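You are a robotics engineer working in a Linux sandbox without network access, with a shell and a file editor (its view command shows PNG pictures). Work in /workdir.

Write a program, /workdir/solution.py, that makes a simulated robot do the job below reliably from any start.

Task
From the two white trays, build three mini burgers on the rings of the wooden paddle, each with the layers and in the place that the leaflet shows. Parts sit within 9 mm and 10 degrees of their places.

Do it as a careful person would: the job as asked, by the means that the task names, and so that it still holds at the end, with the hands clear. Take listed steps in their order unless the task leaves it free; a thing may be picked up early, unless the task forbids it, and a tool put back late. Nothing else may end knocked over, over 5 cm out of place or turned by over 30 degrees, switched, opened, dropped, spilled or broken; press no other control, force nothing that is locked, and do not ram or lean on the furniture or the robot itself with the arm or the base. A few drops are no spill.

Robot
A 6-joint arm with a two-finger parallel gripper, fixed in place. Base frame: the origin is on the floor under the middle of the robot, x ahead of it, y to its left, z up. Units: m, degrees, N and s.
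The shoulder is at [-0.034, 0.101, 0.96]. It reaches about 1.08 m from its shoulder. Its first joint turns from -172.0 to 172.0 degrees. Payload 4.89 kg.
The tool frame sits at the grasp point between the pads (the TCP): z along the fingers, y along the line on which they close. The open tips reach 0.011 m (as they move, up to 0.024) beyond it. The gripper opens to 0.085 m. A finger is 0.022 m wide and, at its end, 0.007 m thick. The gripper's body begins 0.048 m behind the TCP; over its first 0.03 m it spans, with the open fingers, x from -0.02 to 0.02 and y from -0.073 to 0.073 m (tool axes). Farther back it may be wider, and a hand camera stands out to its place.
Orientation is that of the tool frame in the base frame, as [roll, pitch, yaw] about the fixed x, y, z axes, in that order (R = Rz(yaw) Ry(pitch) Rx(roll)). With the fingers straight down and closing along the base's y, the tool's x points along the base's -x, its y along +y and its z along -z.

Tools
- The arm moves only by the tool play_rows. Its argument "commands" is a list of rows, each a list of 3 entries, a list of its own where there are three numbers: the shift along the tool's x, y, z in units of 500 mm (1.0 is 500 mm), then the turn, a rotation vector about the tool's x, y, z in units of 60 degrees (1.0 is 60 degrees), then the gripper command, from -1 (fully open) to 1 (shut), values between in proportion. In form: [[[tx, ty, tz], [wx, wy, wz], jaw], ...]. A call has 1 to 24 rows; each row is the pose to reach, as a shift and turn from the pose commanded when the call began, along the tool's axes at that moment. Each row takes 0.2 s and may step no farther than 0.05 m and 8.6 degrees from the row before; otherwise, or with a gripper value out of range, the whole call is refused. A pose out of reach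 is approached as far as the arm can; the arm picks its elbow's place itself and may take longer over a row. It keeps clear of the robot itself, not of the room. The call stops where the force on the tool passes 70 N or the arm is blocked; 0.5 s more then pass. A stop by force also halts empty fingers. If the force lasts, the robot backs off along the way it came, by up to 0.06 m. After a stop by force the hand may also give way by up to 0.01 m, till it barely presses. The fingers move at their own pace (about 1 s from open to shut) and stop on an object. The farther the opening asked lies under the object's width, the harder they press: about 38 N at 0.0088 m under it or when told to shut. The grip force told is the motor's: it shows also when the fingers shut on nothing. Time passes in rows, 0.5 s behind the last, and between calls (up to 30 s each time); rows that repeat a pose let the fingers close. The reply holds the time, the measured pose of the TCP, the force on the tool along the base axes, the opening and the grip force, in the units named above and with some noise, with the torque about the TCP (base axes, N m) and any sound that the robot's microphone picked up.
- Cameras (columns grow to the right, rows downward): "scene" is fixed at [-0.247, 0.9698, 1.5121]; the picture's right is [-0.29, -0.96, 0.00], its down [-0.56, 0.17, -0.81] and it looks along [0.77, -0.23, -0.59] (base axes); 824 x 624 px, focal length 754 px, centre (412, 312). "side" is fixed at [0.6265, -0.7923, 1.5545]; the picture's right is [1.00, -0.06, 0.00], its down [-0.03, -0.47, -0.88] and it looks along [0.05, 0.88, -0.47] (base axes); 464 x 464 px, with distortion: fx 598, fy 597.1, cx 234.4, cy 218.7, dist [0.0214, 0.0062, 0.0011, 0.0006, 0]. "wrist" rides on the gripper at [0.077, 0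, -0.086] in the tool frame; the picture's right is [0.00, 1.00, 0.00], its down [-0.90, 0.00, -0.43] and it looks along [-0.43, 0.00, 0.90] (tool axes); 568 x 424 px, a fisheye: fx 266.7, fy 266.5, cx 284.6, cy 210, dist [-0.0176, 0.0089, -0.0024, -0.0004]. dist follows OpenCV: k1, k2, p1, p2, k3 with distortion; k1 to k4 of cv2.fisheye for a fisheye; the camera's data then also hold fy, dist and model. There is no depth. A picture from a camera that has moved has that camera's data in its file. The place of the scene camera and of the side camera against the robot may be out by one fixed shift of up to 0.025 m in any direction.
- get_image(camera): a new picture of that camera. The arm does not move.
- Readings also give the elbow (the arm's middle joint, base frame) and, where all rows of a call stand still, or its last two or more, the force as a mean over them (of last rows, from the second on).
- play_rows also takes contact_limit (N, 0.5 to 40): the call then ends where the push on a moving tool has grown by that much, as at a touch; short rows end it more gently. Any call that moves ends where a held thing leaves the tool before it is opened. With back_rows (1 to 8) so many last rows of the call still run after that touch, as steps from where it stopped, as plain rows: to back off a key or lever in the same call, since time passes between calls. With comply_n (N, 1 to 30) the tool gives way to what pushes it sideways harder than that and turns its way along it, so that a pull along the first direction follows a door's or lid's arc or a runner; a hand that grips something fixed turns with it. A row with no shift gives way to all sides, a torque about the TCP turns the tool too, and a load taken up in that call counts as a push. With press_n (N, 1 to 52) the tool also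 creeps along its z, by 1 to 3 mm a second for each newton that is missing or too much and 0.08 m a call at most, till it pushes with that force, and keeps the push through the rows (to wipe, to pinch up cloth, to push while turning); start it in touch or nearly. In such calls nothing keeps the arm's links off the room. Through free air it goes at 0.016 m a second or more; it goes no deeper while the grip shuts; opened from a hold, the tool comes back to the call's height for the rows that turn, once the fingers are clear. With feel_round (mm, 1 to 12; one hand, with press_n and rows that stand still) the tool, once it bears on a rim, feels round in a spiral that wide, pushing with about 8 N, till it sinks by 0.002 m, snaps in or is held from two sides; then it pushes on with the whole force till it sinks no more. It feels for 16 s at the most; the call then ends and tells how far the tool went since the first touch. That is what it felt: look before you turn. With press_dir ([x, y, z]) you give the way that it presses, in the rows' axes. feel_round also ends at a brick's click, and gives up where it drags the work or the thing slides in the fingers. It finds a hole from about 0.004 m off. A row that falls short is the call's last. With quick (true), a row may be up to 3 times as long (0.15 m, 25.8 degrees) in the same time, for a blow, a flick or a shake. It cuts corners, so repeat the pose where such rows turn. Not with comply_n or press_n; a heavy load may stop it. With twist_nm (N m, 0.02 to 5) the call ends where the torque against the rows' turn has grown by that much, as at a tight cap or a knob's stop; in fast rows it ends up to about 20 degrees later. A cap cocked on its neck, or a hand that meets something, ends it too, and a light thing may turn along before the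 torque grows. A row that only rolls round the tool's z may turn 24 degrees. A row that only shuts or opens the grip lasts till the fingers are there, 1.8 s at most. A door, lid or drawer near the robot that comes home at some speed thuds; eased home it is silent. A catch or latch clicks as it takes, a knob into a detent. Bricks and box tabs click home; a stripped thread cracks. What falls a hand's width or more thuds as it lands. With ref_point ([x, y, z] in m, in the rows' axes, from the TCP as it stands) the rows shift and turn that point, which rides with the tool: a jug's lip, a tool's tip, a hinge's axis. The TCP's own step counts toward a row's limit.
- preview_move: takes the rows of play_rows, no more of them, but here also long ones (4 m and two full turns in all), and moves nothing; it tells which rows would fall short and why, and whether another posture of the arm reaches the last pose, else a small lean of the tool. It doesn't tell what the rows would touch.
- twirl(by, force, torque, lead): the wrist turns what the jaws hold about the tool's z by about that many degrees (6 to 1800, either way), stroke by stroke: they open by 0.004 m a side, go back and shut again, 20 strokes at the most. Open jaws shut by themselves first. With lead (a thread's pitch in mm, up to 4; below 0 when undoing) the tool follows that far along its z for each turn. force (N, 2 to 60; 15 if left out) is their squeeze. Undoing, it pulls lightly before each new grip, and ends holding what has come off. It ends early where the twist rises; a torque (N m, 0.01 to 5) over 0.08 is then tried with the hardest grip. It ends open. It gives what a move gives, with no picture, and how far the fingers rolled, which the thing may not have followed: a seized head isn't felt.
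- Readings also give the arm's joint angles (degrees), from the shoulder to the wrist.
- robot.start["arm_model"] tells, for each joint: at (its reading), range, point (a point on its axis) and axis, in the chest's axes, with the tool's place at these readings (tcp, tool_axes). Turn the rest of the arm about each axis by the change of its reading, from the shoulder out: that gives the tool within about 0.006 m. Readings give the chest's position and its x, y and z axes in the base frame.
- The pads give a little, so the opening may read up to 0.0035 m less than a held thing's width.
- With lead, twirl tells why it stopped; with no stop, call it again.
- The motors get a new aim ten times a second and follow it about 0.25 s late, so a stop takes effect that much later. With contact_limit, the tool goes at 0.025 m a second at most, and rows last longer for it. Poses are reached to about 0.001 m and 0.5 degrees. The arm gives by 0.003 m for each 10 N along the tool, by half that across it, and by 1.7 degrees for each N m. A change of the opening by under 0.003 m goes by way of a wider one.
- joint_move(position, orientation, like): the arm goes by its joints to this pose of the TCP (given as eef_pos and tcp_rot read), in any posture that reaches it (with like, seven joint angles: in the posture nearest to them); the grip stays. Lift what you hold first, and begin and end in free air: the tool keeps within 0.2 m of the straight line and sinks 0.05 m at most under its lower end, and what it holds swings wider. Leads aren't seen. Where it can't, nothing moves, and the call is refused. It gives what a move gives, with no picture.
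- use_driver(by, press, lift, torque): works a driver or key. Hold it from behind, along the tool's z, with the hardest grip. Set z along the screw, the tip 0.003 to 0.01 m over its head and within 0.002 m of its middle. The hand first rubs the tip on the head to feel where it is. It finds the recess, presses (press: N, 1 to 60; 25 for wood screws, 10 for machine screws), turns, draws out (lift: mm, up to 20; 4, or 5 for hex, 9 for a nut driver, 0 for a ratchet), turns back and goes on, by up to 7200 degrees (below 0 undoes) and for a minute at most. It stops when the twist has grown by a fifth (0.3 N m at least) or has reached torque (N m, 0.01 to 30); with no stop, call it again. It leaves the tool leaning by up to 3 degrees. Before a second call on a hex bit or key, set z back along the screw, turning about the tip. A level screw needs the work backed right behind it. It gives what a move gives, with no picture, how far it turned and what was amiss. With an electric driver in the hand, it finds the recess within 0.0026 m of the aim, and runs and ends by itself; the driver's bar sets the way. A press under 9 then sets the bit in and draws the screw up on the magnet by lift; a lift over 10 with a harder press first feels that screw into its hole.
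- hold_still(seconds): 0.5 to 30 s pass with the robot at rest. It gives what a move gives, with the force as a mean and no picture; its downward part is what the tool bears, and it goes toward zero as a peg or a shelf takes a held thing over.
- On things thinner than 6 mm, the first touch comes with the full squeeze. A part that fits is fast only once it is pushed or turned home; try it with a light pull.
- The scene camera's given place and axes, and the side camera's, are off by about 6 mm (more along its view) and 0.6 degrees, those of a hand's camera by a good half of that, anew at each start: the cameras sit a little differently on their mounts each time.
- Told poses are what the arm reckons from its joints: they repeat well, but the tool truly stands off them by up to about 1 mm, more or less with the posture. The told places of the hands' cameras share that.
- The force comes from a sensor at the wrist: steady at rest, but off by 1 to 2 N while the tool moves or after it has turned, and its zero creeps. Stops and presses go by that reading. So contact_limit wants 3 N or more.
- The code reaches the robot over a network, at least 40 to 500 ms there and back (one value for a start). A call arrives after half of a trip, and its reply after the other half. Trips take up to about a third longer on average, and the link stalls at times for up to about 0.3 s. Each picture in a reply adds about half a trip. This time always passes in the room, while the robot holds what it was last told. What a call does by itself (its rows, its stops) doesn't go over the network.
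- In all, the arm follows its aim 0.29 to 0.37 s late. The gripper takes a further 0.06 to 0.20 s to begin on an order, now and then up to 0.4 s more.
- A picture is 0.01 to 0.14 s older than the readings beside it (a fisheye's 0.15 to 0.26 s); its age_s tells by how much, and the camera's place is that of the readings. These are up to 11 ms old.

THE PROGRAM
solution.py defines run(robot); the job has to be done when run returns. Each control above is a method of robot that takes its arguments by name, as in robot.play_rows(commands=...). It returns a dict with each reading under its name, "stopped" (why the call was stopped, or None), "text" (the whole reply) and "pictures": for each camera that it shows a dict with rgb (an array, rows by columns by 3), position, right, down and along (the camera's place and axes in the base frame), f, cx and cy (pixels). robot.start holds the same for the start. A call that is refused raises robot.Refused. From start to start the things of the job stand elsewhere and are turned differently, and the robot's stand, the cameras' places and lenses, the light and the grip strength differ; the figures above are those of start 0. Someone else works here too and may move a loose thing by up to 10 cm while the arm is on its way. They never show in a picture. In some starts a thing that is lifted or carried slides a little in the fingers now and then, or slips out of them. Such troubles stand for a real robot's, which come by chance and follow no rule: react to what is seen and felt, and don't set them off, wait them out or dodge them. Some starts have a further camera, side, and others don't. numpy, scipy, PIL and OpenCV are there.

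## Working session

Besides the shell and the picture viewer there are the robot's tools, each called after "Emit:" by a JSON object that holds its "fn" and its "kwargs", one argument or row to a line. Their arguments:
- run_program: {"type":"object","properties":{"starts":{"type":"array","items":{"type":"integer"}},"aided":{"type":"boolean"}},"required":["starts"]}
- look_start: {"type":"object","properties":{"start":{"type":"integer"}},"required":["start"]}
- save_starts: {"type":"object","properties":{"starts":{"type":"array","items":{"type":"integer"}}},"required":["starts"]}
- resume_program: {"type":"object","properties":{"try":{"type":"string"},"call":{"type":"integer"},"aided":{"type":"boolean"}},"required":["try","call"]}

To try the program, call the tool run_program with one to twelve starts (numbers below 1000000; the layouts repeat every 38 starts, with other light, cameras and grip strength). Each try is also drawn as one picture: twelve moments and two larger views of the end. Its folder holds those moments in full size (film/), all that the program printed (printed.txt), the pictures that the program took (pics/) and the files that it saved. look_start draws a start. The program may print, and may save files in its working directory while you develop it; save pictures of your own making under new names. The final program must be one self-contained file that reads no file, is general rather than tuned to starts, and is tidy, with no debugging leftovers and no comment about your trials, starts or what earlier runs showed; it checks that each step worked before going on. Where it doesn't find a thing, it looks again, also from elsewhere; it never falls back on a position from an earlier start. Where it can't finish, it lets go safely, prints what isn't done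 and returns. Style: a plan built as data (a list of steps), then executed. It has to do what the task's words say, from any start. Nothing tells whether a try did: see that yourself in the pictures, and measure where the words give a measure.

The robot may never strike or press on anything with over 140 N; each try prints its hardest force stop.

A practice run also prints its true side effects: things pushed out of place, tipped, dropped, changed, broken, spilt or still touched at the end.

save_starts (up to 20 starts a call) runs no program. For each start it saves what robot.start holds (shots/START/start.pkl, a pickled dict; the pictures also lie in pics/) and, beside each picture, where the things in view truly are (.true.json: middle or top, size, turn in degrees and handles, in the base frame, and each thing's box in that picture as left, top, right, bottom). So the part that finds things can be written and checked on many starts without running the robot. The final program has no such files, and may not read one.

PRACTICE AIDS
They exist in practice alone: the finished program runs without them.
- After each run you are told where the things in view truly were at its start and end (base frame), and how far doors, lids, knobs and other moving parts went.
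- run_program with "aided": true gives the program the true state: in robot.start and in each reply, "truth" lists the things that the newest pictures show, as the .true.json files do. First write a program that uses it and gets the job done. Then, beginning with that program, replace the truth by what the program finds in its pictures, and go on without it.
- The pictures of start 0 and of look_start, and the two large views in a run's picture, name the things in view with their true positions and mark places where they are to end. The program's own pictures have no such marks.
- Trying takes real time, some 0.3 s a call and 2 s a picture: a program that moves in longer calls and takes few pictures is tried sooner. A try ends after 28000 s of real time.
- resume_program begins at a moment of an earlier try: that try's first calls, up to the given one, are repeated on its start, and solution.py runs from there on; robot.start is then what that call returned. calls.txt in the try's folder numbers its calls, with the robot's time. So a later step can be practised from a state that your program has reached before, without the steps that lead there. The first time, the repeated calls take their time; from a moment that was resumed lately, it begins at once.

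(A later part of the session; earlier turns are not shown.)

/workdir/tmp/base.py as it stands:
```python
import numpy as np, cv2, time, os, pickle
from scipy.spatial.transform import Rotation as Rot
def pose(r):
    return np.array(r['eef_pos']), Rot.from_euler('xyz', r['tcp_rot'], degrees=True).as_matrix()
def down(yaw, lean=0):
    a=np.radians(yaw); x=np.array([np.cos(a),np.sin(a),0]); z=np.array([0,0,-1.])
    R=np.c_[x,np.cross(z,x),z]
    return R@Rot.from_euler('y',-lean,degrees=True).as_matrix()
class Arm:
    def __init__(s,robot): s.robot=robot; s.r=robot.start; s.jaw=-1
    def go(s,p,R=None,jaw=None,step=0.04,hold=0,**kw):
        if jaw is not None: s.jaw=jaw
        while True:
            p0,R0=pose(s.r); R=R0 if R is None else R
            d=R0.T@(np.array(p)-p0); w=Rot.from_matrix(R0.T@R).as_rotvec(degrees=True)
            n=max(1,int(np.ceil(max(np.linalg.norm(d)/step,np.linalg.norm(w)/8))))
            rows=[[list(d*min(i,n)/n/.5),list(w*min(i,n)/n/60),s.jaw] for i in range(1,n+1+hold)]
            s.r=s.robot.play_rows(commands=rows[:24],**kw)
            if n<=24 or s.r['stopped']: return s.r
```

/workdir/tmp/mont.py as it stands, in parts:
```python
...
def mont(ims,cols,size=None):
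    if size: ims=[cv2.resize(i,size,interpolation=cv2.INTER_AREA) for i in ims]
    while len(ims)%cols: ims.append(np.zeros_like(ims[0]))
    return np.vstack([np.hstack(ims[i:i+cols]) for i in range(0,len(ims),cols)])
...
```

View /workdir/tmp/a.png

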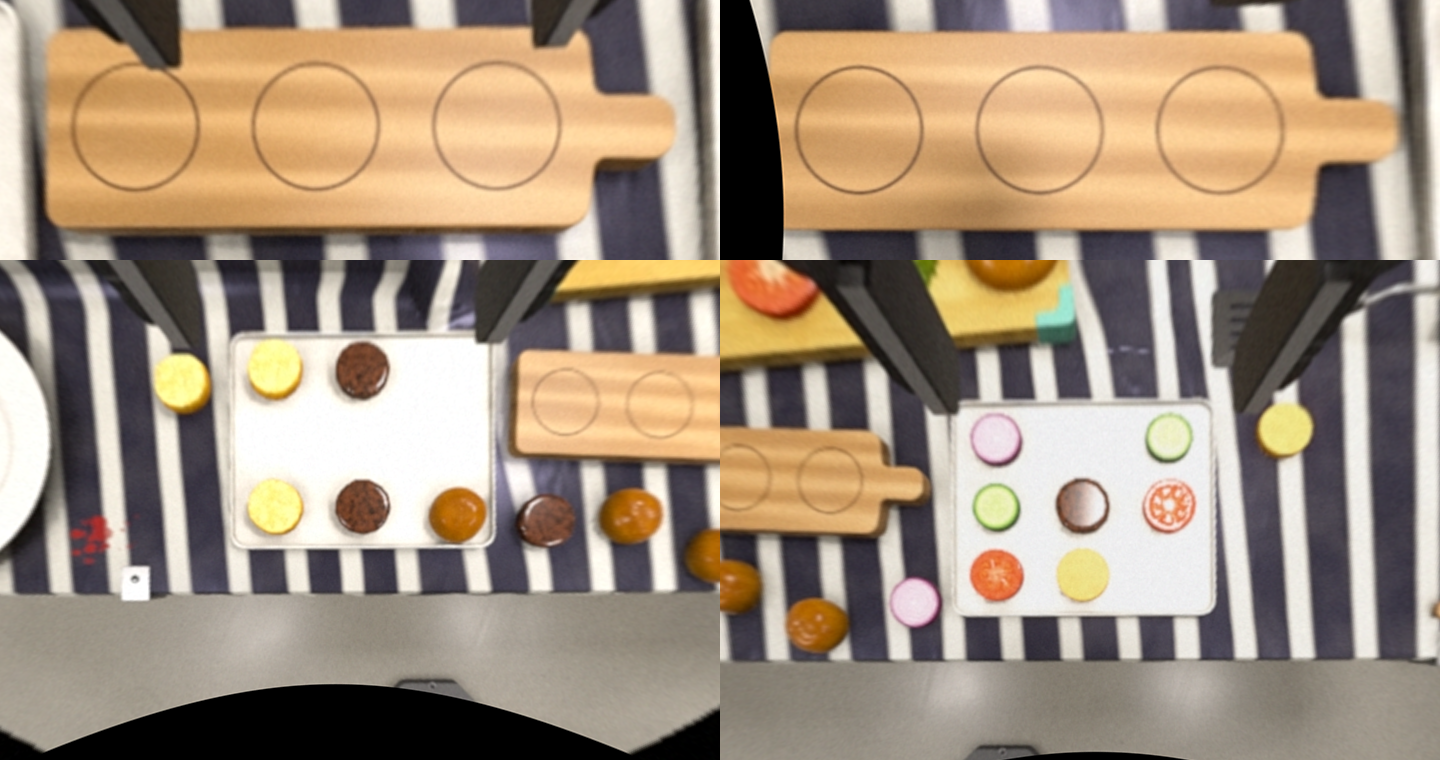

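```bash
cd /workdir; cat tmp/base.py > solution.py; cat >> solution.py <<'E'
def tip(g): return np.interp(g,[0,.0423,.0532,.0644,.0725,.085],[.024,.0225,.0208,.018,.0157,.011])
def jaw(g): return 1-g/.0425
def run(robot):
    a=Arm(robot)
    T=robot.start['truth']
    pad=[t for t in T if 'paddle' in t['name']][0]; c=np.array(pad['centre']); py=pad['yaw']
    ax=np.array([np.cos(np.radians(py)),np.sin(np.radians(py)),0]); Z=np.array([0,0,1.])
    u=np.array([1,-1,0])/2**.5; v=np.array([1,1,0])/2**.5
    def at(p,z): return np.array([p[0],p[1],z])
    def pic():
        g=robot.get_image(camera='wrist'); return g['truth']
    for k in (-.44,-.22,0,.22,.44):
        a.go(at(c+u*k-v*.06,1.05),down(225),hold=2); pic()
    m=c-.022*ax
    for yaw,z in ((225,.95),(135,.93),(315,.93),(90,1.0)):
        a.go(at(m,z),down(180)); a.go(at(m-.05*down(yaw)[:,0],z),down(yaw),hold=2); pic()
    # rim
    q=np.array([.757,.29,0])+u*.086
    a.go(at(q-v*.08,.9),down(135),jaw=1,hold=3)
    for d in (.080,.092,.096,.100,.104,.108,.112,.116,.122):
        a.go(at(q-v*d,.840),down(135)); r=a.go(at(q-v*d,.820),down(135),step=.001,contact_limit=3); print('rim',d,round(r['eef_pos'][2]-.024,4))
        a.go(at(q-v*d,.840),down(135))
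    a.go(at(q,.92),down(135))
    top=.816
    for name,xy,yaw,lean in (('mini bun bottom',(.211,.741),135,0),('cucumber slice',(.697,.35),225,0),('cheese round',(.953,.202),25,30),('fried mini patty',(.757,.29),225,0),('mini bun top',(.451,.487),135,0)):
        t=[t for t in T if t['name']==name and np.hypot(*(np.array(t['centre'][:2])-xy))<.01][0]
        w=t['size'][0]; f=t['foot_top_z'][0]; R=down(yaw,-lean)
        def tcp(p,R,g): 
            low=np.array([-.011*(lean>0),0,tip(g)]); o=R@low
            h=R[:,0]*[1,1,0]; h/=np.linalg.norm(h)
            return p-o-h*.003*(lean>0)
        a.go(at(c,.95),down(180))
        a.go(tcp(at(xy,f+.06),R,w),R,jaw=jaw(w+.012),hold=2); pic(); print(name,a.r['joint angles'])
        a.go(tcp(at(xy,f+.006),R,w),R,step=.02)
        r=a.go(tcp(at(xy,f-.008),R,w),R,step=.001,contact_limit=3); p,R_=pose(r); low=(p+R_@[-.011*(lean>0),0,tip(r['finger_gap'])])[2]; print(' touch',round(low,4),r['stopped'][:30])
        a.go(tcp(at(xy,low+.001),R,w),R)
        r=a.go(pose(a.r)[0],jaw=jaw(w-.006),hold=3); print(' grip',r['finger_gap'],r['gripper_force'],r['contact_force']); pic()
        r=a.go(tcp(at(xy,.9),R,w),R,step=.02,hold=1); print(' lift',r['finger_gap'],r['gripper_force'],r['contact_force'],r['stopped']); pic()
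        R=down(py+180,-lean)
        r=a.go(tcp(at(m,.9),R,w),R,step=.03,hold=1); pic()
        a.go(tcp(at(m,top+.006),R,w),R,step=.02)
        r=a.go(tcp(at(m,top-.006),R,w),R,step=.001,contact_limit=3); p,R_=pose(r); low=(p+R_@[-.011*(lean>0),0,tip(r['finger_gap'])])[2]; print(' set',round(low-top,4),r['contact_force']); pic()
        a.go(p,jaw=jaw(w+.012),hold=3)
        a.go(p+Z*.06,R,step=.02,hold=1)
        print([(t['name'],np.round(t['centre']-m,3).tolist(),t['tilt']) for t in pic() if np.hypot(*(t['centre']-m)[:2])<.02])
        top+=t['size'][2]
E
```

```text
(no output)
```

Emit:
{"fn": "run_program", "kwargs": {
  "starts": [2],
  "aided": true
}}

```text
start 2: the program ran to its end; ended at 235 s after 141 calls; force stops 0; side effects: none; picture: runs/004_start2/film.png
truly, at the start (base frame, m): serving paddle middle [0.555, 0.531, 0.808], turned -47.0 degrees; mini bun bottom middle [0.211, 0.741, 0.812], turned -45.0 degrees; fried mini patty middle [0.271, 0.681, 0.81], turned 2.0 degrees; cheese round middle [0.709, 0.243, 0.808], turned 2.0 degrees; fried mini patty middle [0.389, 0.543, 0.806], turned 31.0 degrees; onion slice middle [0.572, 0.343, 0.804], turned -141.0 degrees; mini bun top middle [0.451, 0.487, 0.812], turned 140.0 degrees; mini bun bottom middle [0.232, 0.894, 0.808], turned -102.0 degrees; cucumber slice middle [0.697, 0.35, 0.808], turned 96.0 degrees; fried mini patty middle [0.366, 0.776, 0.81], turned -76.0 degrees; cheese round middle [0.953, 0.202, 0.804], turned -23.0 degrees; small tomato slice middle [0.649, 0.303, 0.808], turned -45.0 degrees; mini bun top middle [0.331, 0.61, 0.816], turned 34.0 degrees; mini bun bottom middle [0.305, 0.836, 0.812], turned -123.0 degrees; small tomato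 slice middle [0.817, 0.23, 0.808], turned -170.0 degrees; fried mini patty middle [0.757, 0.29, 0.81], turned 143.0 degrees
truly, at the end (base frame, m): serving paddle middle [0.555, 0.531, 0.808], turned -47.0 degrees; mini bun bottom middle [0.539, 0.547, 0.824], turned -39.0 degrees; fried mini patty middle [0.271, 0.681, 0.81], turned 2.0 degrees; cheese round middle [0.709, 0.243, 0.808], turned 2.0 degrees; fried mini patty middle [0.389, 0.543, 0.806], turned 31.0 degrees; onion slice middle [0.572, 0.343, 0.804], turned -141.0 degrees; mini bun top middle [0.54, 0.547, 0.873], turned 138.0 degrees; mini bun bottom middle [0.232, 0.894, 0.808], turned -102.0 degrees; cucumber slice middle [0.54, 0.547, 0.836], turned 4.0 degrees; fried mini patty middle [0.366, 0.776, 0.81], turned -76.0 degrees; cheese round middle [0.54, 0.547, 0.845], turned 85.0 degrees; small tomato slice middle [0.649, 0.303, 0.808], turned -45.0 degrees; mini bun top middle [0.331, 0.61, 0.816], turned 34.0 degrees; mini bun bottom middle [0.305, 0.836, 0.812], turned -123.0 degrees; small tomato slice middle [0.817, 0.23, 0.808], turned -170.0 degrees; fried mini patty middle [0.54, 0.547, 0.855], turned 51.0 degrees
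rim 0.08 0.8041
rim 0.092 0.8041
rim 0.096 0.8042
rim 0.1 0.809
rim 0.104 0.809
rim 0.108 0.8092
rim 0.112 0.8085
rim 0.116 0.8031
rim 0.122 0.8002
mini bun bottom [68.2, 41.5, 0.0, 70.9, 112.4, 89.7, 113.1]
 touch 0.8091 stopped in row 8: the force on
 grip 0.054 22.7 [-0.2, -0.2, -0.8]
 lift 0.0535 21.8 [0.6, -0.2, -0.9] None
 set 0.0057 [0.0, 0.1, 0.9]
[('mini bun bottom', [-0.001, -0.0, 0.016], 0)]
cucumber slice [18.1, 37.9, 0.0, 77.3, 114.8, 90.1, -26.8]
 touch 0.8042 stopped in row 12: the force o
 grip 0.0456 22.1 [-0.2, -0.2, -0.6]
 lift 0.0456 23.0 [0.0, 0.3, -0.6] None
 set 0.001 [-0.3, 0.5, 0.7]
[('mini bun bottom', [-0.001, -0.0, 0.016], 0), ('cucumber slice', [0.0, -0.0, 0.028], 0)]
cheese round [1.1, 53.1, 0.0, 62.5, 143.4, 78.3, 159.0]
 touch 0.8001 stopped in row 12: the force o
 grip 0.0521 22.7 [0.5, 0.2, -0.7]
 lift 0.0521 22.8 [0.0, -0.3, -0.5] None
 set 0.0012 [-0.2, 0.0, 0.2]
[('mini bun bottom', [-0.001, -0.0, 0.016], 0), ('cucumber slice', [0.0, -0.0, 0.028], 0), ('cheese round', [0.0, -0.0, 0.037], 0)]
fried mini patty [12.4, 41.5, 0.0, 71.4, 113.1, 90.0, -32.7]
 touch 0.8042 stopped in row 14: the force o
 grip 0.0535 22.4 [0.0, -0.3, -0.6]
 lift 0.0535 22.5 [0.1, 0.1, -0.9] None
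 set 0.0009 [-0.2, -0.1, 0.9]
[('mini bun bottom', [-0.001, -0.0, 0.016], 0), ('cucumber slice', [0.0, -0.0, 0.028], 0), ('cheese round', [0.0, -0.0, 0.037], 0), ('fried mini patty', [0.0, -0.0, 0.047], 0)]
mini bun top [38.9, 25.9, 0.0, 98.2, 124.2, 90.1, 84.2]
 touch 0.8001 stopped in row 14: the force o
 grip 0.0535 22.5 [-0.2, 0.2, -0.7]
 lift 0.0535 22.6 [-0.3, 0.5, -1.2] None
 set 0.0008 [0.1, -0.3, 0.9]
[('mini bun bottom', [-0.001, -0.0, 0.016], 0), ('mini bun top', [0.0, -0.0, 0.065], 0), ('cucumber slice', [0.0, -0.0, 0.028], 0), ('cheese round', [0.0, -0.0, 0.037], 0), ('fried mini patty', [0.0, -0.0, 0.047], 0)]
```

```bash
cd /workdir
ls runs/004_start2/pics/*wrist.png | xargs -n1 basename | tr '\n' ' '; python3 - <<'E'
import sys,cv2,glob; sys.path.insert(0,'tmp'); from mont import mont
f=sorted(glob.glob('runs/004_start2/pics/*wrist.png'))[10:]
cv2.imwrite('tmp/a.jpg',mont([cv2.imread(x)[40:380,100:470] for i,x in enumerate(f) if i%6 in (0,2,3,5)],4))
E
```

```text
000_wrist.png 002_wrist.png 005_wrist.png 007_wrist.png 010_wrist.png 012_wrist.png 016_wrist.png 020_wrist.png 024_wrist.png 028_wrist.png 070_wrist.png 076_wrist.png 078_wrist.png 081_wrist.png 085_wrist.png 088_wrist.png 092_wrist.png 098_wrist.png 100_wrist.png 102_wrist.png 106_wrist.png 109_wrist.png 113_wrist.png 119_wrist.png 121_wrist.png 124_wrist.png 127_wrist.png 130_wrist.png 134_wrist.png 140_wrist.png 142_wrist.png 144_wrist.png 147_wrist.png 151_wrist.png 154_wrist.png 160_wrist.png 162_wrist.png 164_wrist.png 168_wrist.png 171_wrist.png 
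```

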